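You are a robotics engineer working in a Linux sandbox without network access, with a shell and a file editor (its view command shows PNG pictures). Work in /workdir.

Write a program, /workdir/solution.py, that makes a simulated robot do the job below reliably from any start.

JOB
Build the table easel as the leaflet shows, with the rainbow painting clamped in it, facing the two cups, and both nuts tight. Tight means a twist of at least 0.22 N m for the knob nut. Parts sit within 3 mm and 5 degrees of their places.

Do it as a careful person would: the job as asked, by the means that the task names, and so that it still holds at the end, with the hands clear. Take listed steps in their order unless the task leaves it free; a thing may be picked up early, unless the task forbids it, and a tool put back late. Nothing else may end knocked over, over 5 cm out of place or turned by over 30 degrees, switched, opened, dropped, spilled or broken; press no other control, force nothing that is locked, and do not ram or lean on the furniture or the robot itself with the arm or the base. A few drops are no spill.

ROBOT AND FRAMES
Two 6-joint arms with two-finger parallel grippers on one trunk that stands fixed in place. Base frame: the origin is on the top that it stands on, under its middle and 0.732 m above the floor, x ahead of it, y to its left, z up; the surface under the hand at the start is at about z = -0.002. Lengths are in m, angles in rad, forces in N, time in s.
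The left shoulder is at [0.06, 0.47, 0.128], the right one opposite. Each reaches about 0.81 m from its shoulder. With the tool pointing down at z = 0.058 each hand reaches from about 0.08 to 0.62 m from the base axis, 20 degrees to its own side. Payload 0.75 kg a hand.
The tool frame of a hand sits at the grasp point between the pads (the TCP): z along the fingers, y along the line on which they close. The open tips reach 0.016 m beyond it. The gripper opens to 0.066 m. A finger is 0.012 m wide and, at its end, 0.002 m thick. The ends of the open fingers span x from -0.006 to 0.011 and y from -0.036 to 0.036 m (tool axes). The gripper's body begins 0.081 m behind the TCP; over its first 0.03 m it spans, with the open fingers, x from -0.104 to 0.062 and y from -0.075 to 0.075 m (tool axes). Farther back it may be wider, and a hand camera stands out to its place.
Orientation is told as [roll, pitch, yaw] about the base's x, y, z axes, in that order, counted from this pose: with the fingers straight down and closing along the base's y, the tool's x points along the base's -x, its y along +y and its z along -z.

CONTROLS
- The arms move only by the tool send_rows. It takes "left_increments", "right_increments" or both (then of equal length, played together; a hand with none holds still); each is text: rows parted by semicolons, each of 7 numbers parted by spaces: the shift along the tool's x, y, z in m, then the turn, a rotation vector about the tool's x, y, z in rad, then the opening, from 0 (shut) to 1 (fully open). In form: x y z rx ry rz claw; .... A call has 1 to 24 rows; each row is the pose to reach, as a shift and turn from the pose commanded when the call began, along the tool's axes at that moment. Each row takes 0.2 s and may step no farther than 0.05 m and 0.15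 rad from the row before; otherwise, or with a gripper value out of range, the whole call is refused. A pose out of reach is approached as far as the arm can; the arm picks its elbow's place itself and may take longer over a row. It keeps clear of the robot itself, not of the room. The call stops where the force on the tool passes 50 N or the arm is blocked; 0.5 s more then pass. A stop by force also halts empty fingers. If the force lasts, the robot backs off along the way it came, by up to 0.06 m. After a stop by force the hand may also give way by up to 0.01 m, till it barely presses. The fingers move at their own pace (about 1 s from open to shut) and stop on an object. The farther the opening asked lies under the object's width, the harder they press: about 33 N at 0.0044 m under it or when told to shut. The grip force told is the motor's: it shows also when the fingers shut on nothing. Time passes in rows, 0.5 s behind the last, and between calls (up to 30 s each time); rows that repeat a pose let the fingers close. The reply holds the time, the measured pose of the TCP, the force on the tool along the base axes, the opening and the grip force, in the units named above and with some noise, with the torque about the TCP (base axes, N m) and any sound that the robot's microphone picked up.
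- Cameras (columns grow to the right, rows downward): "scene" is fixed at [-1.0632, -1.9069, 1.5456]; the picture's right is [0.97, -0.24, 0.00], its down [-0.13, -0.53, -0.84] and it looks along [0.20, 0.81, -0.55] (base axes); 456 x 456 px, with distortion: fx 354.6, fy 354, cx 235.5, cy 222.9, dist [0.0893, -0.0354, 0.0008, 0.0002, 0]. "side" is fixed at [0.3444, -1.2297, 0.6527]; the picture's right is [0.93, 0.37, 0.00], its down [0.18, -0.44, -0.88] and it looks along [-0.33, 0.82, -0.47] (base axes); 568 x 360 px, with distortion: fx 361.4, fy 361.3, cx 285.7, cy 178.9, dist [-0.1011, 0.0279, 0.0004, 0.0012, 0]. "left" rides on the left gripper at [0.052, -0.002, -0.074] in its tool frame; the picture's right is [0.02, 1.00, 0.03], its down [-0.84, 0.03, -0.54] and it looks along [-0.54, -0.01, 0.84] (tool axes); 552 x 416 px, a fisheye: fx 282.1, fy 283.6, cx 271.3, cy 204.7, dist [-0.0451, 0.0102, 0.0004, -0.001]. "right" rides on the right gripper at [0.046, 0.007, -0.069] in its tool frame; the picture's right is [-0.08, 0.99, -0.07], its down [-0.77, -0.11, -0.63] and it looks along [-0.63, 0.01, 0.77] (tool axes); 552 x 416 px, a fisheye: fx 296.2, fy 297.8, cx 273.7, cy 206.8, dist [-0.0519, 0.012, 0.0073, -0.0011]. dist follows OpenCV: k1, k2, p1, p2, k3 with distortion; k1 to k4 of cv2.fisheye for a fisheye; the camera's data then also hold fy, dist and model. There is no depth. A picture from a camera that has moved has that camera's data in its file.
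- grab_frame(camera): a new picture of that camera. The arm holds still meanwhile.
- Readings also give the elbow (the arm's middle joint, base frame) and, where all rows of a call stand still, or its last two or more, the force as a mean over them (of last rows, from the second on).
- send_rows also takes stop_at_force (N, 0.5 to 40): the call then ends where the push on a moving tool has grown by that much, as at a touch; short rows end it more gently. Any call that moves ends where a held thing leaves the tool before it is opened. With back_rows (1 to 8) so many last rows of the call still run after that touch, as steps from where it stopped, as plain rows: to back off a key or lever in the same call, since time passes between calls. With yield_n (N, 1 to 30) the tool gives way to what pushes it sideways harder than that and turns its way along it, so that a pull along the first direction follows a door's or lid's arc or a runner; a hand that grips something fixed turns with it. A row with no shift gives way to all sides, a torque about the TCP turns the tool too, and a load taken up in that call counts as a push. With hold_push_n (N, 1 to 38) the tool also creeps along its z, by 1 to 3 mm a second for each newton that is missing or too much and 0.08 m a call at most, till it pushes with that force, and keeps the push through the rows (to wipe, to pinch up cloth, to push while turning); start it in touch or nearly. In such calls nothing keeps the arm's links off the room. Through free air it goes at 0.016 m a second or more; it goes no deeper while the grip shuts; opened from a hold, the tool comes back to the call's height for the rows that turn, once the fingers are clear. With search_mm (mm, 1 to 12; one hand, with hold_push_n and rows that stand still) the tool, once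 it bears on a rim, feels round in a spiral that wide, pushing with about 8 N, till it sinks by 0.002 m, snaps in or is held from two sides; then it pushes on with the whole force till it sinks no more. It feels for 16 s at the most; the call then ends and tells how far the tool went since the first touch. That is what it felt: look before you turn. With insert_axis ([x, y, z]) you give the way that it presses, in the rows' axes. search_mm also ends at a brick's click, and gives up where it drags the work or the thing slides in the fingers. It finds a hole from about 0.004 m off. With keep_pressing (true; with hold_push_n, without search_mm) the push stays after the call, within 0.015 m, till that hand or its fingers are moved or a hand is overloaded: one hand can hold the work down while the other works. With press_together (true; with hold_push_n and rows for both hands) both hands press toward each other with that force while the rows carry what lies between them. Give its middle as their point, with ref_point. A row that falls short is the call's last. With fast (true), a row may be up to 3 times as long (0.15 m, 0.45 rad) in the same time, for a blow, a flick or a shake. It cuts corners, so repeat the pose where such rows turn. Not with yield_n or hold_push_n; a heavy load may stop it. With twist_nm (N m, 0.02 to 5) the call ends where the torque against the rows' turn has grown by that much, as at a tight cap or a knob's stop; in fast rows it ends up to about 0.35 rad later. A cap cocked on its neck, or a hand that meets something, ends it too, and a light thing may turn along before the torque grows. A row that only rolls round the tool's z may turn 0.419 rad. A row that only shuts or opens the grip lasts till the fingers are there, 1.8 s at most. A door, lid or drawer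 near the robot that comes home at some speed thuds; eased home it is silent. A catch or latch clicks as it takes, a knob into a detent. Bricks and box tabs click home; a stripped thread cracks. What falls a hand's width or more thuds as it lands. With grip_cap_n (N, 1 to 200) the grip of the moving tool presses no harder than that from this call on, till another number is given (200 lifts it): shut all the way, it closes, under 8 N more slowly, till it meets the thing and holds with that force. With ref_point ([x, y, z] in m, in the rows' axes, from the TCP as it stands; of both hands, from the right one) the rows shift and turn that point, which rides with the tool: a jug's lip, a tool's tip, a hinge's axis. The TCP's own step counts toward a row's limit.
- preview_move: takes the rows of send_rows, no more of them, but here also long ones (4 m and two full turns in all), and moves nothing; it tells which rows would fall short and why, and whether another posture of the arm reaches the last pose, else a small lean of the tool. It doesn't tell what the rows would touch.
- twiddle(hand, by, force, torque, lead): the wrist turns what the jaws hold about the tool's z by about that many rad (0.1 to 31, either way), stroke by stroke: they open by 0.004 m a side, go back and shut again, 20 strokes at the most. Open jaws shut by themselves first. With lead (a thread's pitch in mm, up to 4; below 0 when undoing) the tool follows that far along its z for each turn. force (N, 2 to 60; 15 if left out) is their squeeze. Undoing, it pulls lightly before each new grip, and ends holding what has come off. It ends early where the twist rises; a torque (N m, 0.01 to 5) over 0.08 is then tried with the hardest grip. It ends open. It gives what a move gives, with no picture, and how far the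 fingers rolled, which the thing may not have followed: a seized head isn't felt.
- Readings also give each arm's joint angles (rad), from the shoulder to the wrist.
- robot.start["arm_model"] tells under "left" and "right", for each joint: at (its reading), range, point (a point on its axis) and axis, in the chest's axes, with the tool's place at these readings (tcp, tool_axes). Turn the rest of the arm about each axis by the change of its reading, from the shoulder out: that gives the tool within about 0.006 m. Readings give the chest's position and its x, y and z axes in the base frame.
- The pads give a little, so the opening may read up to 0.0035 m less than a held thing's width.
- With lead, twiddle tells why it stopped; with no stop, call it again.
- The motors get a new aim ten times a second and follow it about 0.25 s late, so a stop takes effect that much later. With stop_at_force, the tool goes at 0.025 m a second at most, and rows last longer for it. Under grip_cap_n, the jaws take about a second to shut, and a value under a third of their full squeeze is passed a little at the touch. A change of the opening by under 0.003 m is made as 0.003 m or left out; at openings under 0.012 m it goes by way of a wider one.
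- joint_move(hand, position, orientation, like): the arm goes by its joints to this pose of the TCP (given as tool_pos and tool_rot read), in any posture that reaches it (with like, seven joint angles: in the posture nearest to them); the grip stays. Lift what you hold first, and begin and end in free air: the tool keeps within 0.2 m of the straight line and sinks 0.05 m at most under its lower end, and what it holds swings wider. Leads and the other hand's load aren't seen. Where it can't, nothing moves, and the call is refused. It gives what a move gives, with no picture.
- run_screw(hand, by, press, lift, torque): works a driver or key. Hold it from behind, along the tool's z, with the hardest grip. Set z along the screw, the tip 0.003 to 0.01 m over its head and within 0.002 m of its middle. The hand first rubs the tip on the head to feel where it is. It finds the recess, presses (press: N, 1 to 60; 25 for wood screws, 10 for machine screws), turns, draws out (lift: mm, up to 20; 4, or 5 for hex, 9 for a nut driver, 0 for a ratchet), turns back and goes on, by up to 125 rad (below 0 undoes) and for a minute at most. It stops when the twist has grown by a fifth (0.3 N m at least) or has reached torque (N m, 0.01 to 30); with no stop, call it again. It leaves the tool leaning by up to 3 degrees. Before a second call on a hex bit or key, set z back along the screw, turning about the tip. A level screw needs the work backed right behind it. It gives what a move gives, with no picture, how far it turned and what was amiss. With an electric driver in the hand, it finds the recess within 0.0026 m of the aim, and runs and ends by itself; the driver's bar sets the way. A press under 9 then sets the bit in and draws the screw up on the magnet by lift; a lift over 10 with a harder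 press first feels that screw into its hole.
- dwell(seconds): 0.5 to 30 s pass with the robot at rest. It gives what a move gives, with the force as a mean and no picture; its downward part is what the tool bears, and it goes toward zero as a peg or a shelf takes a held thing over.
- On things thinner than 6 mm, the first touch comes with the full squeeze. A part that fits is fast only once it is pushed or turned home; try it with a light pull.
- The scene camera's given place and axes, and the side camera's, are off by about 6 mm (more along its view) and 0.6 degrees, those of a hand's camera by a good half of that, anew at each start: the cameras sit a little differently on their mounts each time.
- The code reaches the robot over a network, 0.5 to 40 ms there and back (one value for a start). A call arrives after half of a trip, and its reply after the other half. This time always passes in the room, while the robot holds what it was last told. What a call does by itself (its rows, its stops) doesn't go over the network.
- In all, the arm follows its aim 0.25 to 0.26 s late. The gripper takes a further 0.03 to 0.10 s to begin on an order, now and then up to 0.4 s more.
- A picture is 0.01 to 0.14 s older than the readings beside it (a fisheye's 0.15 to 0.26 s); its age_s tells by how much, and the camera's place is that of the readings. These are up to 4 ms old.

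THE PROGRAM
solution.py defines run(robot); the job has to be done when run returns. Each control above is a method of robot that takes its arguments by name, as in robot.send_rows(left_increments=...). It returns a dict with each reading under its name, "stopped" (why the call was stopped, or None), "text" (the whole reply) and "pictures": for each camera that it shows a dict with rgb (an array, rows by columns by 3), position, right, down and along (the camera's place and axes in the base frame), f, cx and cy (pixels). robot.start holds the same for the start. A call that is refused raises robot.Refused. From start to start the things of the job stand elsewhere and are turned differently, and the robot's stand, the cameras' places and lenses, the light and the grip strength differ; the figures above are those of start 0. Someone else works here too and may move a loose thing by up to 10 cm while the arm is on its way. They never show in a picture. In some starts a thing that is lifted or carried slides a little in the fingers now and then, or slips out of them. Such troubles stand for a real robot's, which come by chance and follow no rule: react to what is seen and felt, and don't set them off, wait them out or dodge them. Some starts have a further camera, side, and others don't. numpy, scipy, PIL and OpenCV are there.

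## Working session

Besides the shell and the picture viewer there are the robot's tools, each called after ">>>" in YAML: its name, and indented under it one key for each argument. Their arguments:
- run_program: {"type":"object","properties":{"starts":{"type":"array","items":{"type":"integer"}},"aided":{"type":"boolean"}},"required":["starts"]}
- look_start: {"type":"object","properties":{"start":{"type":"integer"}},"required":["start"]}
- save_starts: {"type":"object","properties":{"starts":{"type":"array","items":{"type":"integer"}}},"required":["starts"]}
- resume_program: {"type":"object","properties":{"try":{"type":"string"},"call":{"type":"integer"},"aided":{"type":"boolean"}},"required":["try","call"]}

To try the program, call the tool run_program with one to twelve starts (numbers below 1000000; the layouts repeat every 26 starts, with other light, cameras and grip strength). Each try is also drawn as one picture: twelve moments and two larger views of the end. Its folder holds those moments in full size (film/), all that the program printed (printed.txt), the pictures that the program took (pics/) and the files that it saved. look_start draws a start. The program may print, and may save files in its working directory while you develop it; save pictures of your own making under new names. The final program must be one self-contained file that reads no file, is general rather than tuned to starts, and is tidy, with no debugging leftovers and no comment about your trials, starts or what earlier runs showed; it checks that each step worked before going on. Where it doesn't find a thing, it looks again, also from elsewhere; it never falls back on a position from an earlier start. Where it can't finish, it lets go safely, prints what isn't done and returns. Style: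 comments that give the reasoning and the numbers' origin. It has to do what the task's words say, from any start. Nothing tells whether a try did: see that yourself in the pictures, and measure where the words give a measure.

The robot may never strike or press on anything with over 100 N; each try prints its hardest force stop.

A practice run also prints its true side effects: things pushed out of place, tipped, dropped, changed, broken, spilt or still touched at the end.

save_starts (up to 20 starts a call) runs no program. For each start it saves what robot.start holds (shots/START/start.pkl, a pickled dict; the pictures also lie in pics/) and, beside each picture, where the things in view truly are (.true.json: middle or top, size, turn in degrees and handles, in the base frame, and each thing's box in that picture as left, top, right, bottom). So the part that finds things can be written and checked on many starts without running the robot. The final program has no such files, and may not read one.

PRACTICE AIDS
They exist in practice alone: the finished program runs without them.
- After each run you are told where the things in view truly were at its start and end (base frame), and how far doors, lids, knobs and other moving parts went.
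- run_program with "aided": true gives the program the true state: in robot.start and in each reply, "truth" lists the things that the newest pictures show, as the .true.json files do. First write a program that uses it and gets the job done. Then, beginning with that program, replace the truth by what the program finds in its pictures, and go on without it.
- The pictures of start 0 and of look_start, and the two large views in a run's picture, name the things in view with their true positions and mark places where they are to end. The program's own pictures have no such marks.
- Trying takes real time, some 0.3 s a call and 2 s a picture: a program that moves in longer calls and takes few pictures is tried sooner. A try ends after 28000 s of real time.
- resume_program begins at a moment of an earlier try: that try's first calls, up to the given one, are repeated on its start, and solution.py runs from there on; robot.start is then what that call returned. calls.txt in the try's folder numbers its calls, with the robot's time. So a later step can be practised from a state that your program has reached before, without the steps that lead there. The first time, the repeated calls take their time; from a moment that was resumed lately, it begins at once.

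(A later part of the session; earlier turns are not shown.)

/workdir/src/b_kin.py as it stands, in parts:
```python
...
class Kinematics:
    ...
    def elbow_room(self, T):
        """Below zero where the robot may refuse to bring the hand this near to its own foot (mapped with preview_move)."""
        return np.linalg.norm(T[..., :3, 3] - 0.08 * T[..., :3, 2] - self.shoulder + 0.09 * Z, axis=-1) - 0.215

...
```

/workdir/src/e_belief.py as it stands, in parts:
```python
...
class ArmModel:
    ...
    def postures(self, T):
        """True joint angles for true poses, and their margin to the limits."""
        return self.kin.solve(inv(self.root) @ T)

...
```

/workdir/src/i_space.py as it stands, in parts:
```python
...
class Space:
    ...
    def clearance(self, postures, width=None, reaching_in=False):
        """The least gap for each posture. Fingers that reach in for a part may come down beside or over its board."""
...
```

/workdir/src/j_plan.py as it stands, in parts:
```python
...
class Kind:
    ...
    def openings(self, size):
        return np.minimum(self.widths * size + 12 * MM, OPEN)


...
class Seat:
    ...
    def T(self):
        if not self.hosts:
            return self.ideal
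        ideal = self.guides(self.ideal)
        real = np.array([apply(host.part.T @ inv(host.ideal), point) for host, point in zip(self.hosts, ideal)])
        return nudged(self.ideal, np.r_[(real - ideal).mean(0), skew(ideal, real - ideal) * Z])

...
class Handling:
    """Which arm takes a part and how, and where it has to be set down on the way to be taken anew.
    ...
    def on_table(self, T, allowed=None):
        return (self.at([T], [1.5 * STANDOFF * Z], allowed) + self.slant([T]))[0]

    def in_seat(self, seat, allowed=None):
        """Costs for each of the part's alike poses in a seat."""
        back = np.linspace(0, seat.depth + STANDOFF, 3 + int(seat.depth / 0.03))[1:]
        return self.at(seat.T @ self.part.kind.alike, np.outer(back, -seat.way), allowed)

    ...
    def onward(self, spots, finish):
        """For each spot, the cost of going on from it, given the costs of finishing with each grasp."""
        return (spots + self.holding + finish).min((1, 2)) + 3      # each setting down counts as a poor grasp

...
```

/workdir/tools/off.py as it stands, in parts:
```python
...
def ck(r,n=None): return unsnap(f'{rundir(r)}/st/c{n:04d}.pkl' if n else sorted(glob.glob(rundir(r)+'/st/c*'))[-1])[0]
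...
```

View /workdir/tmp/a.png

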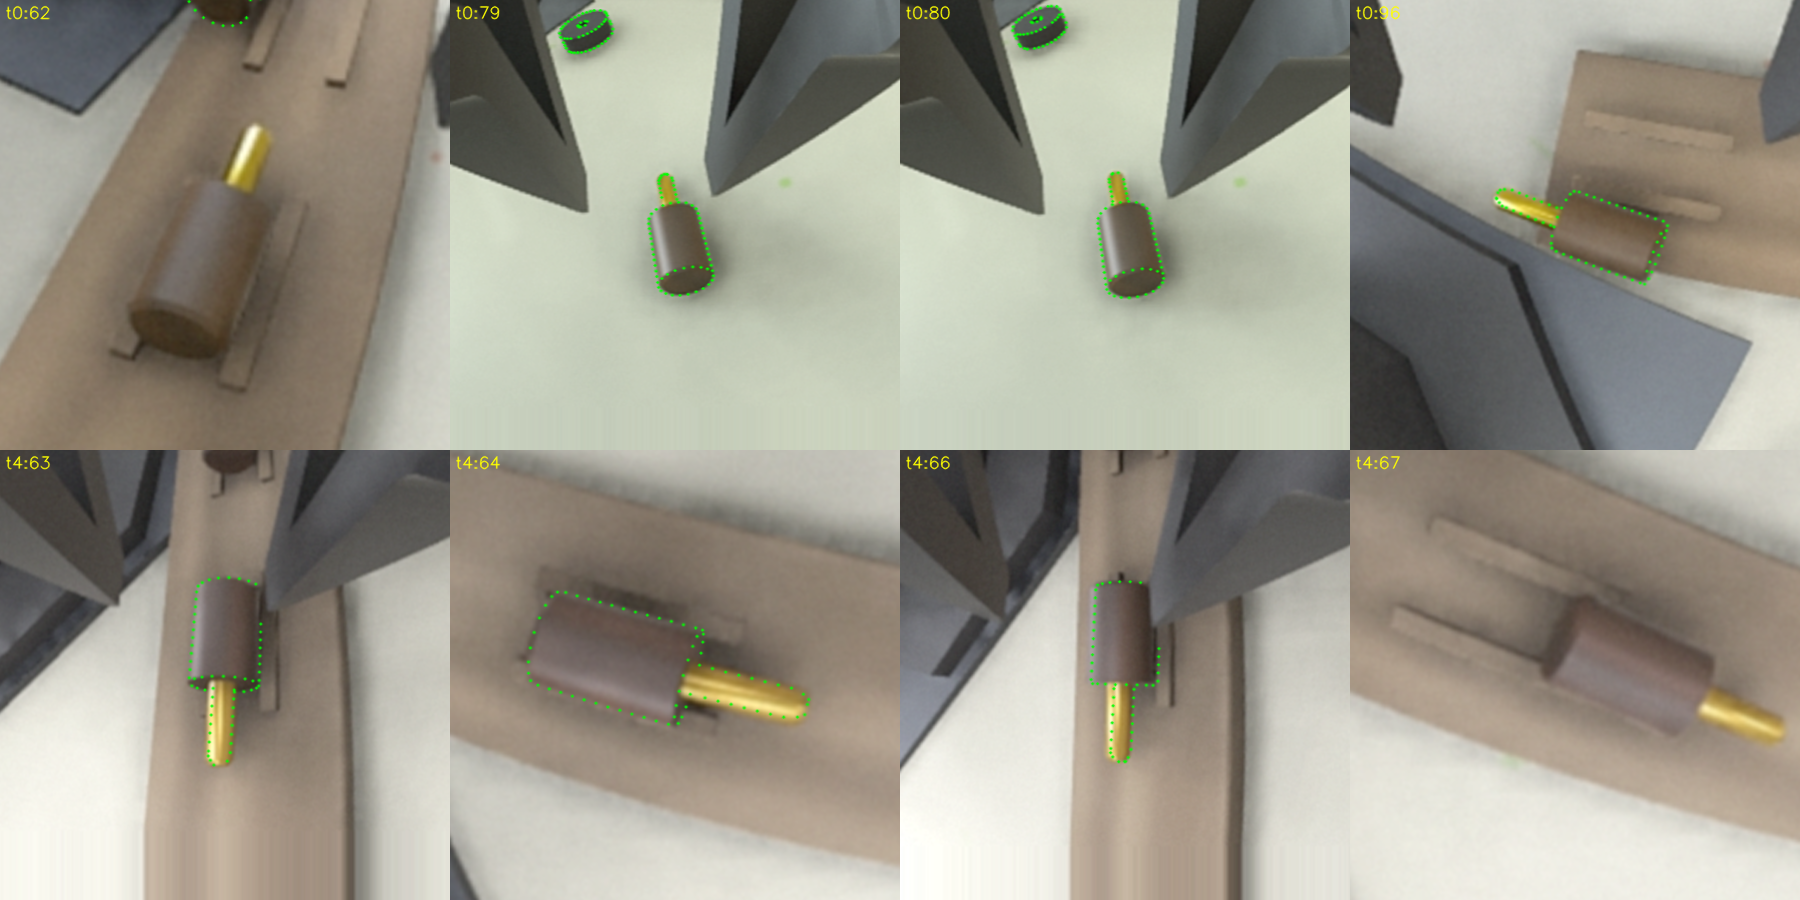

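```bash
cd /workdir && tools/lg 038_start0 414 415 2 | grep glide; tools/lg 038_start4 330 334 2 | grep glide; tools/lg 038_start4 380 383 2 | grep glide; cat > tmp/v3.py <<'EOF'
from off import *
for run in ('038_start0','038_start1','038_start4'):
    job=ck(run);print(run,job.belief.size)
    for part in [p for p in job.parts if p.name=='peg' and not p.seat]:
        h=Handling(part,job.arms,job.ground);here=h.on_table(part.T)+h.holding
        print(' peg',part.T[:3,3],part.T[:3,2],part.T[2,:3],'grasps',len(h.grasps),'ok',np.isfinite(h.holding).sum(1),'here',np.isfinite(here).sum(1))
        arm=job.arms[0];tools=part.T@h.grasps;k=np.flatnonzero((abs(tools[:,2,1])<.14)&(tools[:,2,2]<-.3))
        if not np.isfinite(here.min()):
          for g in k:
            q,m=arm.postures(tools[g]);print('   ',tools[g][:3,2],tools[g][2,0].round(2),'margin %.2f'%m,'clear %.1f'%(1e3*h.spaces[0].clearance(q,h.openings[g],True)[0]),'room %.0f'%(1e3*arm.kin.elbow_room(tools[g])),q)
        poses,spots=h.spots(job.random)
        print('  spots',len(poses),np.isfinite(spots.min(2)).sum(0),'both',np.isfinite(spots.min(2)).all(1).sum(),'from here',np.isfinite((spots+here).min((1,2))).sum(), 'grasps used at spots',np.isfinite(spots.min(0)).sum(1))
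        for seat in job.steps['peg']:
            f=h.in_seat(seat).min(0);print('  finish',np.isfinite(f).sum(1),np.isfinite(h.onward(spots,f)).sum())
EOF
tools/py tmp/v3.py
```

```text
 415   glide 8.0 [ 0.5  1.4 -3.7  7.5  3.1 -1.5] [0.2, 1.7, 3.1]
 331   glide 7.9 [ -2.3   1.6  -7.1  -4.3  10.  -33. ] [0.4, -1.0, 2.1]
 332   glide 15.9 [ -2.6   1.7 -15.2  -8.    1.4 -21.1] [1.7, -0.4, 3.2]
 333   glide 23.9 [ -4.5   3.7 -22.3   1.    2.9  -8.3] [0.9, -0.5, 2.4]
 334   glide 30.8 [ -4.9   3.  -25.5  -2.7  -0.1  -8. ] [3.8, -1.6, 20.8]
 380   glide 8.3 [ -2.4  -0.1  -6.4  -7.4   1.4 -17.6] [1.2, -1.4, 2.4]
 381   glide 16.3 [ -5.6   2.  -14.5  -1.6   7.4 -13.8] [1.0, -0.2, 2.5]
 382   glide 24.3 [ -8.4   1.8 -21.   -0.7   4.6  -5.8] [2.8, -1.6, 6.1]
 383   glide 31.6 [-10.9   2.  -23.   -1.9  13.8  -0.3] [6.1, -2.7, 20.5]
038_start0 0.9681242161319289
 peg [0.18 0.42 0.02] [-0.07  1.   -0.  ] [ 1.  0. -0.] grasps 624 ok [624 624] here [4 0]
  spots 500 [300 369] both 169 from here 0 grasps used at spots [14 14]
  finish [264   0] 265
  finish [  0 312] 338
038_start1 0.969139554800073
 peg [0.21 0.52 0.02] [ 0.02  1.   -0.  ] [ 1. -0. -0.] grasps 624 ok [624 624] here [40  0]
  spots 500 [293 315] both 108 from here 264 grasps used at spots [14 14]
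  finish [  0 312] 296
  finish [312   0] 275
 peg [0. 0. 0.] [0. 0. 1.] [0. 0. 1.] grasps 624 ok [624 624] here [0 0]
    [ 0.  0. -1.] -0.0 margin 0.45 clear -58.7 room 260 [-1.68  0.58  1.52  0.    1.04 -1.69]
    [-0.26  0.   -0.97] 0.26 margin 0.44 clear -56.8 room 257 [-1.57  0.59  1.54 -0.3   1.04 -1.41]
    [-0.5   0.   -0.87] 0.5 margin 0.48 clear -57.4 room 256 [-1.46  0.64  1.54 -0.58  1.11 -1.15]
    [-0.71  0.   -0.71] 0.71 margin 0.50 clear -32.0 room 255 [-1.37  0.72  1.51 -0.82  1.24 -0.96]
    [-0.87  0.   -0.5 ] 0.87 margin 0.39 clear -59.9 room 256 [-1.3   0.84  1.46 -1.01  1.41 -0.82]
    [ 0.  0. -1.] 0.0 margin 0.45 clear -65.6 room 261 [-1.7   0.58  1.51  0.    1.04  1.44]
    [-0.26  0.   -0.97] -0.26 margin 0.44 clear -51.5 room 258 [-1.58  0.58  1.54 -0.3   1.04  1.72]
    [-0.5   0.   -0.87] -0.5 margin 0.48 clear -40.0 room 256 [-1.47  0.63  1.54 -0.59  1.11  1.97]
    [-0.71  0.   -0.71] -0.71 margin 0.52 clear -26.8 room 255 [-1.38  0.71  1.51 -0.82  1.24  2.17]
    [-0.87  0.   -0.5 ] -0.87 margin 0.40 clear -29.2 room 256 [-1.31  0.82  1.47 -1.01  1.41  2.31]
    [ 0.  0. -1.] -0.0 margin 0.44 clear -58.9 room 258 [-1.68  0.58  1.53  0.    1.04 -1.95]
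    [-0.25 -0.07 -0.97] 0.26 margin 0.39 clear -56.8 room 249 [-1.57  0.54  1.62 -0.31  0.93 -1.65]
    [-0.48 -0.13 -0.87] 0.5 margin 0.39 clear -57.4 room 242 [-1.46  0.56  1.69 -0.66  0.93 -1.31]
    [-0.68 -0.18 -0.71] 0.71 margin 0.44 clear -31.3 room 237 [-1.36  0.62  1.71 -0.97  1.03 -1.  ]
    [-0.84 -0.22 -0.5 ] 0.87 margin 0.50 clear -59.9 room 234 [-1.29  0.72  1.71 -1.19  1.19 -0.78]
    [ 0.  0. -1.] 0.0 margin 0.45 clear -65.5 room 261 [-1.7   0.58  1.51  0.    1.04  1.18]
    [-0.25 -0.07 -0.97] -0.26 margin 0.39 clear -51.5 room 252 [-1.59  0.54  1.61 -0.31  0.94  1.47]
    [-0.48 -0.13 -0.87] -0.5 margin 0.39 clear -40.9 room 244 [-1.47  0.55  1.68 -0.66  0.93  1.81]
    [-0.68 -0.18 -0.71] -0.71 margin 0.44 clear -27.6 room 238 [-1.37  0.61  1.71 -0.96  1.03  2.12]
    [-0.84 -0.22 -0.5 ] -0.87 margin 0.52 clear -29.2 room 235 [-1.3   0.7   1.71 -1.19  1.19  2.35]
    [ 0.  0. -1.] -0.0 margin 0.44 clear -58.7 room 256 [-1.69  0.57  1.54  0.    1.03 -2.21]
    [-0.22 -0.13 -0.97] 0.26 margin 0.34 clear -56.8 room 242 [-1.58  0.5   1.7  -0.3   0.83 -1.92]
    [-0.43 -0.25 -0.87] 0.5 margin 0.30 clear -57.4 room 229 [-1.48  0.49  1.82 -0.73  0.74 -1.47]
    [-0.61 -0.35 -0.71] 0.71 margin 0.33 clear -32.0 room 219 [-1.38  0.53  1.9  -1.16  0.81 -1.02]
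    [-0.75 -0.43 -0.5 ] 0.87 margin 0.43 clear -59.9 room 213 [-1.3   0.62  1.93 -1.46  1.   -0.69]
    [ 0.  0. -1.] 0.0 margin 0.45 clear -65.4 room 261 [-1.7   0.59  1.51  0.    1.04  0.92]
    [-0.22 -0.13 -0.97] -0.26 margin 0.34 clear -51.5 room 246 [-1.6   0.51  1.68 -0.3   0.84  1.2 ]
    [-0.43 -0.25 -0.87] -0.5 margin 0.30 clear -41.2 room 233 [-1.49  0.48  1.8  -0.72  0.75  1.64]
    [-0.61 -0.35 -0.71] -0.71 margin 0.33 clear -26.8 room 222 [-1.39  0.52  1.89 -1.15  0.81  2.1 ]
    [-0.75 -0.43 -0.5 ] -0.87 margin 0.42 clear -29.2 room 215 [-1.31  0.61  1.93 -1.45  1.    2.43]
    [ 0.  0. -1.] -0.0 margin 0.44 clear -58.9 room 255 [-1.69  0.57  1.55  0.    1.03 -2.48]
    [-0.18 -0.18 -0.97] 0.26 margin 0.29 clear -56.8 room 236 [-1.61  0.47  1.76 -0.26  0.74 -2.22]
    [-0.35 -0.35 -0.87] 0.5 margin 0.20 clear -57.4 room 218 [-1.52  0.43  1.93 -0.77  0.55 -1.68]
    [-0.5  -0.5  -0.71] 0.71 margin 0.23 clear -31.3 room 205 [-1.43  0.45  2.05 -1.43  0.6  -0.98]
    [-0.61 -0.61 -0.5 ] 0.87 margin 0.35 clear -59.9 room 195 [-1.36  0.55  2.12 -1.82  0.85 -0.54]
    [ 0.  0. -1.] 0.0 margin 0.45 clear -65.2 room 261 [-1.7   0.59  1.51  0.    1.04  0.66]
    [-0.18 -0.18 -0.97] -0.26 margin 0.30 clear -51.5 room 242 [-1.62  0.48  1.73 -0.25  0.75  0.91]
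    [-0.35 -0.35 -0.87] -0.5 margin 0.21 clear -40.9 room 224 [-1.53  0.43  1.91 -0.75  0.56  1.42]
    [-0.5  -0.5  -0.71] -0.71 margin 0.23 clear -27.6 room 209 [-1.44  0.44  2.04 -1.41  0.6   2.12]
    [-0.61 -0.61 -0.5 ] -0.87 margin 0.34 clear -29.2 room 198 [-1.37  0.53  2.11 -1.81  0.84  2.57]
    [ 0.  0. -1.] -0.0 margin 0.31 clear -59.7 room 254 [-1.69  0.57  1.55  0.    1.03 -2.74]
    [-0.13 -0.22 -0.97] 0.26 margin 0.26 clear -56.8 room 231 [-1.64  0.44  1.8  -0.18  0.67 -2.56]
    [-0.25 -0.43 -0.87] 0.5 margin 0.11 clear -57.4 room 211 [-1.58  0.38  2.01 -0.73  0.37 -1.99]
    [-0.35 -0.61 -0.71] 0.71 margin 0.13 clear -32.0 room 194 [-1.52  0.4   2.17 -1.85  0.41 -0.84]
    [-0.43 -0.75 -0.5 ] 0.87 margin 0.30 clear -59.9 room 182 [-1.46  0.49  2.26 -2.3   0.75 -0.33]
    [ 0.  0. -1.] 0.0 margin 0.45 clear -65.0 room 261 [-1.7   0.59  1.51  0.    1.04  0.39]
    [-0.13 -0.22 -0.97] -0.26 margin 0.27 clear -51.5 room 239 [-1.65  0.46  1.77 -0.17  0.69  0.57]
    [-0.25 -0.43 -0.87] -0.5 margin 0.12 clear -40.0 room 217 [-1.59  0.39  1.98 -0.69  0.39  1.1 ]
    [-0.35 -0.61 -0.71] -0.71 margin 0.12 clear -26.8 room 199 [-1.53  0.39  2.15 -1.8   0.4   2.24]
    [-0.43 -0.75 -0.5 ] -0.87 margin 0.27 clear -29.2 room 185 [-1.47  0.47  2.25 -2.28  0.73  2.78]
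    [ 0.  0. -1.] -0.0 margin 0.05 clear -61.2 room 254 [-1.7   0.56  1.55  0.    1.03 -3.01]
    [-0.07 -0.25 -0.97] 0.26 margin 0.11 clear -56.8 room 229 [-1.68  0.43  1.82 -0.06  0.63 -2.94]
    [-0.13 -0.48 -0.87] 0.5 margin 0.04 clear -57.4 room 207 [-1.66  0.36  2.05 -0.38  0.23 -2.61]
    [-0.18 -0.68 -0.71] 0.71 margin 0.06 clear -31.3 room 188 [-1.63  0.37  2.23 -2.59  0.27 -0.39]
    [-0.22 -0.84 -0.5 ] 0.87 margin 0.21 clear -59.9 room 175 [-1.61  0.47  2.34 -2.85  0.72 -0.11]
    [ 0.  0. -1.] 0.0 margin 0.45 clear -64.7 room 261 [-1.7   0.59  1.51  0.    1.04  0.13]
    [-0.07 -0.25 -0.97] -0.26 margin 0.25 clear -51.5 room 237 [-1.68  0.45  1.79 -0.06  0.65  0.2 ]
    [-0.13 -0.48 -0.87] -0.5 margin 0.05 clear -39.1 room 214 [-1.66  0.37  2.02 -0.34  0.25  0.48]
    [-0.18 -0.68 -0.71] -0.71 margin 0.05 clear -27.6 room 194 [-1.63  0.36  2.2  -2.53  0.24  2.69]
    [-0.22 -0.84 -0.5 ] -0.87 margin 0.03 clear -29.2 room 179 [-1.61  0.45  2.32 -2.84  0.69  3.02]
    [ 0.  0. -1.] -0.0 margin 0.04 clear -62.3 room 254 [-1.7   0.56  1.55  0.    1.03  3.01]
    [-0.   -0.26 -0.97] 0.26 margin 0.11 clear -56.8 room 229 [-1.72  0.43  1.82  0.07  0.63  2.94]
    [-0.   -0.5  -0.87] 0.5 margin 0.04 clear -57.4 room 207 [-1.74  0.36  2.05  0.39  0.23  2.62]
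    [-0.   -0.71 -0.71] 0.71 margin 0.06 clear -32.0 room 188 [-1.76  0.37  2.23  2.6   0.27  0.39]
    [-0.   -0.87 -0.5 ] 0.87 margin 0.19 clear -59.9 room 175 [-1.78  0.47  2.34  2.86  0.72  0.11]
    [ 0.  0. -1.] 0.0 margin 0.45 clear -64.5 room 261 [-1.7   0.59  1.51  0.    1.04 -0.13]
    [-0.   -0.26 -0.97] -0.26 margin 0.25 clear -51.5 room 237 [-1.71  0.45  1.79  0.07  0.65 -0.19]
    [-0.   -0.5  -0.87] -0.5 margin 0.05 clear -40.0 room 214 [-1.73  0.37  2.02  0.35  0.25 -0.48]
    [-0.   -0.71 -0.71] -0.71 margin 0.05 clear -26.8 room 194 [-1.76  0.36  2.21  2.55  0.24 -2.69]
    [-0.   -0.87 -0.5 ] -0.87 margin 0.03 clear -29.2 room 179 [-1.78  0.45  2.33  2.86  0.69 -3.02]
    [-0.  0. -1.] -0.0 margin 0.31 clear -63.8 room 254 [-1.7   0.57  1.55  0.    1.03  2.74]
    [ 0.07 -0.25 -0.97] 0.26 margin 0.26 clear -56.8 room 231 [-1.75  0.44  1.8   0.19  0.67  2.56]
    [ 0.13 -0.48 -0.87] 0.5 margin 0.11 clear -57.4 room 211 [-1.81  0.38  2.01  0.74  0.37  1.99]
    [ 0.18 -0.68 -0.71] 0.71 margin 0.13 clear -31.3 room 193 [-1.88  0.4   2.17  1.86  0.41  0.83]
    [ 0.22 -0.84 -0.5 ] 0.87 margin 0.30 clear -59.9 room 182 [-1.93  0.49  2.26  2.31  0.76  0.33]
    [-0.  0. -1.] 0.0 margin 0.45 clear -64.3 room 261 [-1.7   0.59  1.51  0.    1.04 -0.39]
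    [ 0.07 -0.25 -0.97] -0.26 margin 0.27 clear -51.5 room 239 [-1.75  0.46  1.77  0.18  0.69 -0.56]
    [ 0.13 -0.48 -0.87] -0.5 margin 0.12 clear -39.1 room 217 [-1.8   0.39  1.98  0.7   0.38 -1.1 ]
    [ 0.18 -0.68 -0.71] -0.71 margin 0.12 clear -27.6 room 199 [-1.87  0.39  2.15  1.81  0.4  -2.25]
    [ 0.22 -0.84 -0.5 ] -0.87 margin 0.27 clear -29.2 room 185 [-1.92  0.47  2.25  2.3   0.74 -2.78]
    [-0.  0. -1.] -0.0 margin 0.44 clear -65.5 room 255 [-1.71  0.57  1.55  0.    1.03  2.48]
    [ 0.13 -0.22 -0.97] 0.26 margin 0.29 clear -56.8 room 236 [-1.79  0.47  1.76  0.27  0.74  2.22]
    [ 0.25 -0.43 -0.87] 0.5 margin 0.20 clear -57.4 room 218 [-1.88  0.43  1.93  0.79  0.55  1.68]
    [ 0.35 -0.61 -0.71] 0.71 margin 0.23 clear -32.0 room 204 [-1.96  0.45  2.06  1.45  0.6   0.98]
    [ 0.43 -0.75 -0.5 ] 0.87 margin 0.35 clear -59.9 room 195 [-2.04  0.55  2.12  1.84  0.85  0.53]
    [-0.  0. -1.] 0.0 margin 0.45 clear -64.1 room 261 [-1.7   0.59  1.51  0.    1.04 -0.65]
    [ 0.13 -0.22 -0.97] -0.26 margin 0.30 clear -51.5 room 242 [-1.77  0.48  1.73  0.26  0.75 -0.9 ]
    [ 0.25 -0.43 -0.87] -0.5 margin 0.21 clear -40.0 room 224 [-1.86  0.43  1.91  0.76  0.56 -1.42]
    [ 0.35 -0.61 -0.71] -0.71 margin 0.22 clear -30.1 room 208 [-1.95  0.44  2.04  1.42  0.6  -2.12]
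    [ 0.43 -0.75 -0.5 ] -0.87 margin 0.34 clear -29.2 room 197 [-2.03  0.53  2.12  1.82  0.84 -2.58]
    [-0.  0. -1.] -0.0 margin 0.44 clear -67.3 room 256 [-1.71  0.57  1.54  0.    1.03  2.22]
    [ 0.18 -0.18 -0.97] 0.26 margin 0.34 clear -56.8 room 242 [-1.81  0.5   1.7   0.31  0.83  1.92]
    [ 0.35 -0.35 -0.87] 0.5 margin 0.29 clear -57.4 room 229 [-1.92  0.48  1.82  0.74  0.74  1.48]
    [ 0.5  -0.5  -0.71] 0.71 margin 0.33 clear -31.3 room 219 [-2.01  0.53  1.9   1.17  0.81  1.02]
    [ 0.61 -0.61 -0.5 ] 0.87 margin 0.43 clear -59.9 room 212 [-2.09  0.62  1.94  1.47  1.    0.68]
    [-0.  0. -1.] 0.0 margin 0.45 clear -64.0 room 261 [-1.7   0.59  1.51  0.    1.04 -0.91]
    [ 0.18 -0.18 -0.97] -0.26 margin 0.34 clear -51.5 room 246 [-1.8   0.51  1.68  0.3   0.84 -1.2 ]
    [ 0.35 -0.35 -0.87] -0.5 margin 0.30 clear -39.1 room 233 [-1.9   0.48  1.81  0.73  0.74 -1.64]
    [ 0.5  -0.5  -0.71] -0.71 margin 0.33 clear -32.1 room 222 [-2.    0.52  1.9   1.16  0.81 -2.1 ]
    [ 0.61 -0.61 -0.5 ] -0.87 margin 0.42 clear -29.2 room 214 [-2.08  0.61  1.93  1.47  1.   -2.44]
    [-0.  0. -1.] -0.0 margin 0.44 clear -69.2 room 258 [-1.71  0.58  1.53  0.    1.04  1.95]
    [ 0.22 -0.13 -0.97] 0.26 margin 0.39 clear -56.8 room 249 [-1.83  0.54  1.63  0.32  0.93  1.65]
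    [ 0.43 -0.25 -0.87] 0.5 margin 0.39 clear -57.4 room 242 [-1.94  0.56  1.69  0.67  0.93  1.31]
    [ 0.61 -0.35 -0.71] 0.71 margin 0.44 clear -32.0 room 236 [-2.03  0.62  1.72  0.98  1.02  1.  ]
    [ 0.75 -0.43 -0.5 ] 0.87 margin 0.50 clear -59.9 room 233 [-2.11  0.72  1.72  1.21  1.19  0.77]
    [-0.  0. -1.] 0.0 margin 0.45 clear -63.9 room 261 [-1.7   0.58  1.51  0.    1.04 -1.17]
    [ 0.22 -0.13 -0.97] -0.26 margin 0.39 clear -51.5 room 252 [-1.81  0.54  1.61  0.32  0.93 -1.47]
    [ 0.43 -0.25 -0.87] -0.5 margin 0.39 clear -40.0 room 244 [-1.92  0.55  1.68  0.67  0.93 -1.81]
    [ 0.61 -0.35 -0.71] -0.71 margin 0.44 clear -32.7 room 238 [-2.02  0.61  1.72  0.98  1.02 -2.12]
    [ 0.75 -0.43 -0.5 ] -0.87 margin 0.52 clear -29.2 room 234 [-2.1   0.7   1.72  1.21  1.19 -2.35]
    [-0.  0. -1.] -0.0 margin 0.45 clear -70.9 room 260 [-1.71  0.58  1.52  0.    1.04  1.69]
    [ 0.25 -0.07 -0.97] 0.26 margin 0.44 clear -56.8 room 257 [-1.83  0.59  1.54  0.31  1.03  1.41]
    [ 0.48 -0.13 -0.87] 0.5 margin 0.48 clear -57.4 room 255 [-1.94  0.63  1.54  0.59  1.11  1.16]
    [ 0.68 -0.18 -0.71] 0.71 margin 0.50 clear -31.3 room 255 [-2.03  0.72  1.51  0.83  1.24  0.96]
    [ 0.84 -0.22 -0.5 ] 0.87 margin 0.39 clear -59.9 room 255 [-2.09  0.83  1.47  1.02  1.41  0.82]
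    [-0.  0. -1.] 0.0 margin 0.45 clear -63.8 room 261 [-1.7   0.58  1.51  0.    1.04 -1.44]
    [ 0.25 -0.07 -0.97] -0.26 margin 0.44 clear -51.5 room 258 [-1.81  0.58  1.54  0.31  1.03 -1.71]
    [ 0.48 -0.13 -0.87] -0.5 margin 0.48 clear -39.1 room 256 [-1.92  0.62  1.54  0.59  1.11 -1.97]
    [ 0.68 -0.18 -0.71] -0.71 margin 0.52 clear -32.8 room 255 [-2.02  0.7   1.52  0.83  1.24 -2.17]
    [ 0.84 -0.22 -0.5 ] -0.87 margin 0.41 clear -29.2 room 255 [-2.08  0.82  1.47  1.02  1.41 -2.31]
    [-0.  0. -1.] -0.0 margin 0.45 clear -71.6 room 262 [-1.71  0.59  1.51  0.    1.04  1.43]
    [ 0.26 -0.   -0.97] 0.26 margin 0.49 clear -56.8 room 265 [-1.83  0.63  1.46  0.28  1.14  1.18]
    [ 0.5  -0.   -0.87] 0.5 margin 0.50 clear -57.4 room 269 [-1.92  0.72  1.38  0.51  1.28  1.01]
    [ 0.71 -0.   -0.71] 0.71 margin 0.39 clear -32.0 room 273 [-2.    0.83  1.29  0.71  1.46  0.89]
    [ 0.87 -0.   -0.5 ] 0.87 margin 0.26 clear -59.9 room 277 [-2.06  0.97  1.18  0.88  1.64  0.84]
    [-0.  0. -1.] 0.0 margin 0.45 clear -63.9 room 260 [-1.7   0.58  1.52  0.    1.04 -1.7 ]
    [ 0.26 -0.   -0.97] -0.26 margin 0.49 clear -51.5 room 264 [-1.81  0.62  1.47  0.29  1.13 -1.94]
    [ 0.5  -0.   -0.87] -0.5 margin 0.52 clear -40.0 room 268 [-1.91  0.7   1.39  0.52  1.28 -2.12]
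    [ 0.71 -0.   -0.71] -0.71 margin 0.41 clear -32.3 room 272 [-1.99  0.81  1.3   0.71  1.45 -2.24]
    [ 0.87 -0.   -0.5 ] -0.87 margin 0.28 clear -29.2 room 276 [-2.05  0.95  1.2   0.88  1.64 -2.3 ]
    [-0. -0. -1.] -0.0 margin 0.45 clear -70.9 room 263 [-1.71  0.59  1.5   0.    1.05  1.17]
    [ 0.25  0.07 -0.97] 0.26 margin 0.51 clear -56.8 room 273 [-1.81  0.68  1.37  0.25  1.23  0.97]
    [ 0.48  0.13 -0.87] 0.5 margin 0.42 clear -57.4 room 282 [-1.9   0.8   1.22  0.44  1.45  0.86]
    [ 0.68  0.18 -0.71] 0.71 margin 0.27 clear -31.3 room 291 [-1.96  0.95  1.04  0.6   1.67  0.81]
    [ 0.84  0.22 -0.5 ] 0.87 margin 0.09 clear -59.9 room 297 [-2.01  1.13  0.84  0.78  1.9   0.84]
    [-0. -0. -1.] 0.0 margin 0.45 clear -63.8 room 260 [-1.7   0.58  1.52  0.    1.04 -1.96]
    [ 0.25  0.07 -0.97] -0.26 margin 0.52 clear -51.5 room 270 [-1.8   0.66  1.39  0.25  1.22 -2.16]
    [ 0.48  0.13 -0.87] -0.5 margin 0.44 clear -39.1 room 279 [-1.89  0.78  1.24  0.44  1.44 -2.28]
    [ 0.68  0.18 -0.71] -0.71 margin 0.29 clear -32.8 room 288 [-1.95  0.93  1.07  0.61  1.67 -2.32]
    [ 0.84  0.22 -0.5 ] -0.87 margin 0.12 clear -29.2 room 295 [-2.    1.1   0.87  0.78  1.89 -2.3 ]
    [-0. -0. -1.] -0.0 margin 0.45 clear -69.2 room 265 [-1.71  0.6   1.49  0.    1.05  0.91]
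    [ 0.22  0.13 -0.97] 0.26 margin 0.47 clear -56.8 room 280 [-1.79  0.72  1.29  0.2   1.32  0.75]
    [ 0.43  0.25 -0.87] 0.5 margin 0.33 clear -57.4 room 294 [-1.86  0.89  1.05  0.35  1.6   0.69]
    [ 0.61  0.35 -0.71] 0.71 margin 0.13 clear -32.0 room 306 [-1.91  1.1   0.75  0.51  1.9   0.72]
    [ 0.75  0.43 -0.5 ] 0.87 margin -0.22 clear -59.7 room 315 [-1.95  1.44  0.2   0.78  2.27  0.94]
    [-0. -0. -1.] 0.0 margin 0.45 clear -63.9 room 260 [-1.7   0.58  1.52  0.    1.04 -2.22]
    [ 0.22  0.13 -0.97] -0.26 margin 0.49 clear -51.5 room 275 [-1.78  0.7   1.32  0.2   1.3  -2.38]
    [ 0.43  0.25 -0.87] -0.5 margin 0.36 clear -40.0 room 289 [-1.85  0.86  1.09  0.36  1.59 -2.44]
    [ 0.61  0.35 -0.71] -0.71 margin 0.16 clear -32.7 room 302 [-1.91  1.06  0.8   0.51  1.88 -2.43]
    [ 0.75  0.43 -0.5 ] -0.87 margin -0.16 clear -29.2 room 312 [-1.94  1.38  0.3   0.76  2.24 -2.23]
    [-0. -0. -1.] -0.0 margin 0.45 clear -67.3 room 266 [-1.71  0.6   1.49  0.    1.06  0.65]
    [ 0.18  0.18 -0.97] 0.26 margin 0.44 clear -56.8 room 286 [-1.77  0.76  1.22  0.15  1.39  0.54]
    [ 0.35  0.35 -0.87] 0.5 margin 0.26 clear -57.4 room 303 [-1.82  0.97  0.89  0.26  1.74  0.52]
    [ 0.5   0.5  -0.71] 0.71 margin -0.12 clear -31.3 room 318 [-1.86  1.34  0.26  0.44  2.21  0.64]
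    [ 0.61  0.61 -0.5 ] 0.87 margin -0.27 clear -58.0 room 329 [-1.88  1.44  0.2   0.63  2.4   0.74]
    [-0. -0. -1.] 0.0 margin 0.45 clear -64.0 room 260 [-1.7   0.58  1.52  0.    1.04 -2.48]
    [ 0.18  0.18 -0.97] -0.26 margin 0.46 clear -51.5 room 279 [-1.76  0.73  1.26  0.15  1.37 -2.6 ]
    [ 0.35  0.35 -0.87] -0.5 margin 0.29 clear -39.1 room 298 [-1.81  0.93  0.95  0.27  1.72 -2.62]
    [ 0.5   0.5  -0.71] -0.71 margin -0.01 clear -32.1 room 313 [-1.85  1.23  0.46  0.42  2.13 -2.54]
    [ 0.61  0.61 -0.5 ] -0.87 margin -0.25 clear -37.5 room 325 [-1.88  1.43  0.2   0.64  2.4  -2.39]
    [-0. -0. -1.] -0.0 margin 0.45 clear -65.5 room 267 [-1.7   0.6   1.48  0.    1.06  0.39]
    [ 0.13  0.22 -0.97] 0.26 margin 0.41 clear -62.1 room 289 [-1.74  0.78  1.17  0.09  1.43  0.33]
    [ 0.25  0.43 -0.87] 0.5 margin 0.19 clear -57.4 room 310 [-1.77  1.03  0.76  0.17  1.84  0.32]
    [ 0.35  0.61 -0.71] 0.71 margin -0.18 clear -46.1 room 326 [-1.8   1.37  0.2   0.29  2.32  0.41]
    [ 0.43  0.75 -0.5 ] 0.87 margin -0.40 clear -56.9 room 339 [-1.81  1.44  0.2   0.42  2.49  0.48]
    [-0. -0. -1.] 0.0 margin 0.31 clear -64.1 room 260 [-1.7   0.58  1.52  0.    1.04 -2.75]
    [ 0.13  0.22 -0.97] -0.26 margin 0.24 clear -59.4 room 282 [-1.74  0.76  1.22  0.09  1.42 -2.81]
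    [ 0.25  0.43 -0.87] -0.5 margin 0.23 clear -51.0 room 303 [-1.77  0.99  0.83  0.17  1.82 -2.82]
    [ 0.35  0.61 -0.71] -0.71 margin -0.14 clear -39.8 room 321 [-1.79  1.36  0.2   0.3   2.32 -2.72]
    [ 0.43  0.75 -0.5 ] -0.87 margin -0.37 clear -44.3 room 335 [-1.81  1.43  0.2   0.43  2.5  -2.65]
    [-0. -0. -1.] -0.0 margin 0.45 clear -63.8 room 268 [-1.7   0.6   1.48  0.    1.06  0.13]
    [ 0.07  0.25 -0.97] 0.26 margin 0.40 clear -71.3 room 291 [-1.71  0.8   1.14  0.03  1.46  0.11]
    [ 0.13  0.48 -0.87] 0.5 margin 0.15 clear -69.1 room 313 [-1.72  1.07  0.68  0.06  1.91  0.11]
    [ 0.18  0.68 -0.71] 0.71 margin -0.23 clear -54.8 room 330 [-1.73  1.37  0.2   0.1   2.35  0.14]
    [ 0.22  0.84 -0.5 ] 0.87 margin -0.47 clear -65.1 room 344 [-1.74  1.44  0.2   0.15  2.55  0.17]
    [-0. -0. -1.] 0.0 margin 0.05 clear -64.3 room 260 [-1.7   0.58  1.52  0.    1.04 -3.01]
    [ 0.07  0.25 -0.97] -0.26 margin 0.02 clear -64.7 room 284 [-1.71  0.77  1.19  0.03  1.44 -3.03]
    [ 0.13  0.48 -0.87] -0.5 margin 0.02 clear -73.6 room 306 [-1.72  1.02  0.77  0.06  1.87 -3.03]
    [ 0.18  0.68 -0.71] -0.71 margin -0.20 clear -42.2 room 325 [-1.73  1.36  0.2   0.11  2.36 -3.  ]
    [ 0.22  0.84 -0.5 ] -0.87 margin -0.44 clear -65.0 room 340 [-1.74  1.43  0.2   0.16  2.56 -2.96]
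    [-0. -0. -1.] -0.0 margin 0.45 clear -62.3 room 268 [-1.7   0.6   1.48  0.    1.06 -0.13]
    [ 0.    0.26 -0.97] 0.26 margin 0.40 clear -58.5 room 291 [-1.68  0.8   1.14 -0.03  1.46 -0.11]
    [ 0.    0.5  -0.87] 0.5 margin 0.15 clear -57.4 room 313 [-1.67  1.07  0.68 -0.05  1.91 -0.11]
    [ 0.    0.71 -0.71] 0.71 margin -0.24 clear -54.2 room 331 [-1.67  1.37  0.2  -0.09  2.36 -0.13]
    [ 0.    0.87 -0.5 ] 0.87 margin -0.47 clear -66.2 room 344 [-1.66  1.44  0.2  -0.14  2.55 -0.16]
    [-0. -0. -1.] 0.0 margin 0.04 clear -64.5 room 260 [-1.7   0.58  1.52  0.    1.04  3.01]
    [ 0.    0.26 -0.97] -0.26 margin 0.02 clear -56.6 room 284 [-1.68  0.77  1.19 -0.03  1.44  3.03]
    [ 0.    0.5  -0.87] -0.5 margin 0.02 clear -54.5 room 306 [-1.67  1.02  0.77 -0.05  1.87  3.03]
    [ 0.    0.71 -0.71] -0.71 margin -0.20 clear -41.7 room 325 [-1.67  1.36  0.2  -0.09  2.36  3.  ]
    [ 0.    0.87 -0.5 ] -0.87 margin -0.44 clear -66.1 room 340 [-1.66  1.43  0.2  -0.14  2.56  2.98]
    [ 0. -0. -1.] -0.0 margin 0.45 clear -61.2 room 267 [-1.69  0.6   1.48  0.    1.06 -0.39]
    [-0.07  0.25 -0.97] 0.26 margin 0.41 clear -56.8 room 290 [-1.65  0.79  1.17 -0.08  1.44 -0.32]
    [-0.13  0.48 -0.87] 0.5 margin 0.19 clear -57.4 room 310 [-1.62  1.03  0.76 -0.16  1.85 -0.32]
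    [-0.18  0.68 -0.71] 0.71 margin -0.18 clear -45.7 room 326 [-1.6   1.37  0.2  -0.28  2.32 -0.4 ]
    [-0.22  0.84 -0.5 ] 0.87 margin -0.41 clear -56.9 room 339 [-1.59  1.44  0.2  -0.4   2.5  -0.47]
    [ 0. -0. -1.] 0.0 margin 0.30 clear -64.7 room 260 [-1.7   0.58  1.52  0.    1.04  2.75]
    [-0.07  0.25 -0.97] -0.26 margin 0.24 clear -51.5 room 282 [-1.66  0.76  1.22 -0.09  1.42  2.82]
    [-0.13  0.48 -0.87] -0.5 margin 0.23 clear -39.1 room 303 [-1.63  0.99  0.83 -0.16  1.82  2.82]
    [-0.18  0.68 -0.71] -0.71 margin -0.15 clear -39.6 room 321 [-1.6   1.36  0.2  -0.28  2.33  2.73]
    [-0.22  0.84 -0.5 ] -0.87 margin -0.38 clear -43.7 room 335 [-1.59  1.43  0.2  -0.41  2.51  2.66]
    [ 0. -0. -1.] -0.0 margin 0.45 clear -59.7 room 266 [-1.69  0.6   1.49  0.    1.06 -0.64]
    [-0.13  0.22 -0.97] 0.26 margin 0.44 clear -56.8 room 286 [-1.63  0.76  1.22 -0.14  1.39 -0.54]
    [-0.25  0.43 -0.87] 0.5 margin 0.25 clear -57.4 room 303 [-1.58  0.97  0.89 -0.26  1.74 -0.51]
    [-0.35  0.61 -0.71] 0.71 margin -0.15 clear -32.2 room 318 [-1.54  1.37  0.2  -0.44  2.25 -0.65]
    [-0.43  0.75 -0.5 ] 0.87 margin -0.28 clear -58.0 room 329 [-1.52  1.44  0.2  -0.62  2.4  -0.73]
    [ 0. -0. -1.] 0.0 margin 0.45 clear -65.0 room 260 [-1.7   0.58  1.52  0.    1.04  2.49]
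    [-0.13  0.22 -0.97] -0.26 margin 0.46 clear -51.5 room 280 [-1.63  0.73  1.26 -0.14  1.37  2.6 ]
    [-0.25  0.43 -0.87] -0.5 margin 0.29 clear -40.0 room 298 [-1.58  0.93  0.94 -0.26  1.72  2.63]
    [-0.35  0.61 -0.71] -0.71 margin -0.02 clear -26.8 room 314 [-1.54  1.24  0.44 -0.41  2.14  2.54]
    [-0.43  0.75 -0.5 ] -0.87 margin -0.25 clear -37.6 room 326 [-1.52  1.43  0.2  -0.63  2.41  2.4 ]
    [ 0. -0. -1.] -0.0 margin 0.45 clear -58.9 room 265 [-1.69  0.6   1.49  0.    1.05 -0.9 ]
    [-0.18  0.18 -0.97] 0.26 margin 0.47 clear -56.8 room 280 [-1.6   0.72  1.29 -0.19  1.32 -0.75]
    [-0.35  0.35 -0.87] 0.5 margin 0.33 clear -57.4 room 294 [-1.53  0.89  1.04 -0.34  1.61 -0.69]
    [-0.5   0.5  -0.71] 0.71 margin 0.12 clear -31.3 room 306 [-1.48  1.1   0.74 -0.5   1.91 -0.72]
    [-0.61  0.61 -0.5 ] 0.87 margin -0.22 clear -59.7 room 315 [-1.45  1.44  0.2  -0.77  2.27 -0.94]
    [ 0. -0. -1.] 0.0 margin 0.45 clear -65.2 room 260 [-1.7   0.58  1.52  0.    1.04  2.23]
    [-0.18  0.18 -0.97] -0.26 margin 0.49 clear -51.5 room 275 [-1.61  0.7   1.32 -0.2   1.31  2.38]
    [-0.35  0.35 -0.87] -0.5 margin 0.36 clear -40.9 room 290 [-1.54  0.86  1.08 -0.35  1.59  2.45]
    [-0.5   0.5  -0.71] -0.71 margin 0.16 clear -27.6 room 302 [-1.49  1.06  0.79 -0.5   1.89  2.43]
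    [-0.61  0.61 -0.5 ] -0.87 margin -0.21 clear -29.2 room 313 [-1.45  1.43  0.2  -0.78  2.28  2.19]
    [ 0. -0. -1.] -0.0 margin 0.45 clear -58.7 room 263 [-1.68  0.59  1.5   0.    1.05 -1.16]
    [-0.22  0.13 -0.97] 0.26 margin 0.51 clear -56.8 room 273 [-1.58  0.68  1.37 -0.24  1.23 -0.96]
    [-0.43  0.25 -0.87] 0.5 margin 0.42 clear -57.4 room 283 [-1.5   0.8   1.21 -0.43  1.45 -0.85]
    [-0.61  0.35 -0.71] 0.71 margin 0.26 clear -32.0 room 291 [-1.43  0.96  1.03 -0.59  1.68 -0.81]
    [-0.75  0.43 -0.5 ] 0.87 margin 0.09 clear -59.9 room 298 [-1.39  1.13  0.83 -0.77  1.9  -0.84]
    [ 0. -0. -1.] 0.0 margin 0.45 clear -65.4 room 260 [-1.7   0.58  1.52  0.    1.04  1.96]
    [-0.22  0.13 -0.97] -0.26 margin 0.52 clear -51.5 room 270 [-1.6   0.67  1.39 -0.24  1.23  2.17]
    [-0.43  0.25 -0.87] -0.5 margin 0.44 clear -41.2 room 280 [-1.51  0.78  1.23 -0.43  1.44  2.28]
    [-0.61  0.35 -0.71] -0.71 margin 0.29 clear -26.8 room 289 [-1.44  0.93  1.06 -0.6   1.67  2.32]
    [-0.75  0.43 -0.5 ] -0.87 margin 0.12 clear -29.2 room 296 [-1.39  1.1   0.86 -0.77  1.9   2.3 ]
    [ 0. -0. -1.] -0.0 margin 0.45 clear -58.9 room 262 [-1.68  0.59  1.51  0.    1.04 -1.42]
    [-0.25  0.07 -0.97] 0.26 margin 0.49 clear -56.8 room 265 [-1.57  0.63  1.45 -0.28  1.14 -1.18]
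    [-0.48  0.13 -0.87] 0.5 margin 0.50 clear -57.4 room 270 [-1.47  0.72  1.38 -0.51  1.29 -1.01]
    [-0.68  0.18 -0.71] 0.71 margin 0.39 clear -31.3 room 274 [-1.39  0.83  1.28 -0.7   1.46 -0.89]
    [-0.84  0.22 -0.5 ] 0.87 margin 0.25 clear -59.9 room 278 [-1.34  0.97  1.17 -0.87  1.64 -0.84]
    [ 0. -0. -1.] 0.0 margin 0.45 clear -65.5 room 260 [-1.7   0.58  1.52  0.    1.04  1.7 ]
    [-0.25  0.07 -0.97] -0.26 margin 0.49 clear -51.5 room 264 [-1.59  0.62  1.46 -0.28  1.13  1.95]
    [-0.48  0.13 -0.87] -0.5 margin 0.52 clear -40.9 room 268 [-1.48  0.7   1.39 -0.51  1.28  2.12]
    [-0.68  0.18 -0.71] -0.71 margin 0.41 clear -27.6 room 273 [-1.4   0.81  1.3  -0.7   1.46  2.24]
    [-0.84  0.22 -0.5 ] -0.87 margin 0.27 clear -29.2 room 277 [-1.35  0.95  1.19 -0.87  1.64  2.3 ]
  spots 500 [274 328] both 103 from here 0 grasps used at spots [14 14]
  finish [  0 312] 300
  finish [312   0] 247
038_start4 0.9978221391497791
 peg [0.15 0.36 0.02] [0.65 0.76 0.  ] [ 1. -0.  0.] grasps 624 ok [624 624] here [22  0]
  spots 500 [304 340] both 144 from here 0 grasps used at spots [16 16]
  finish [288   0] 284
  finish [  0 312] 312
```

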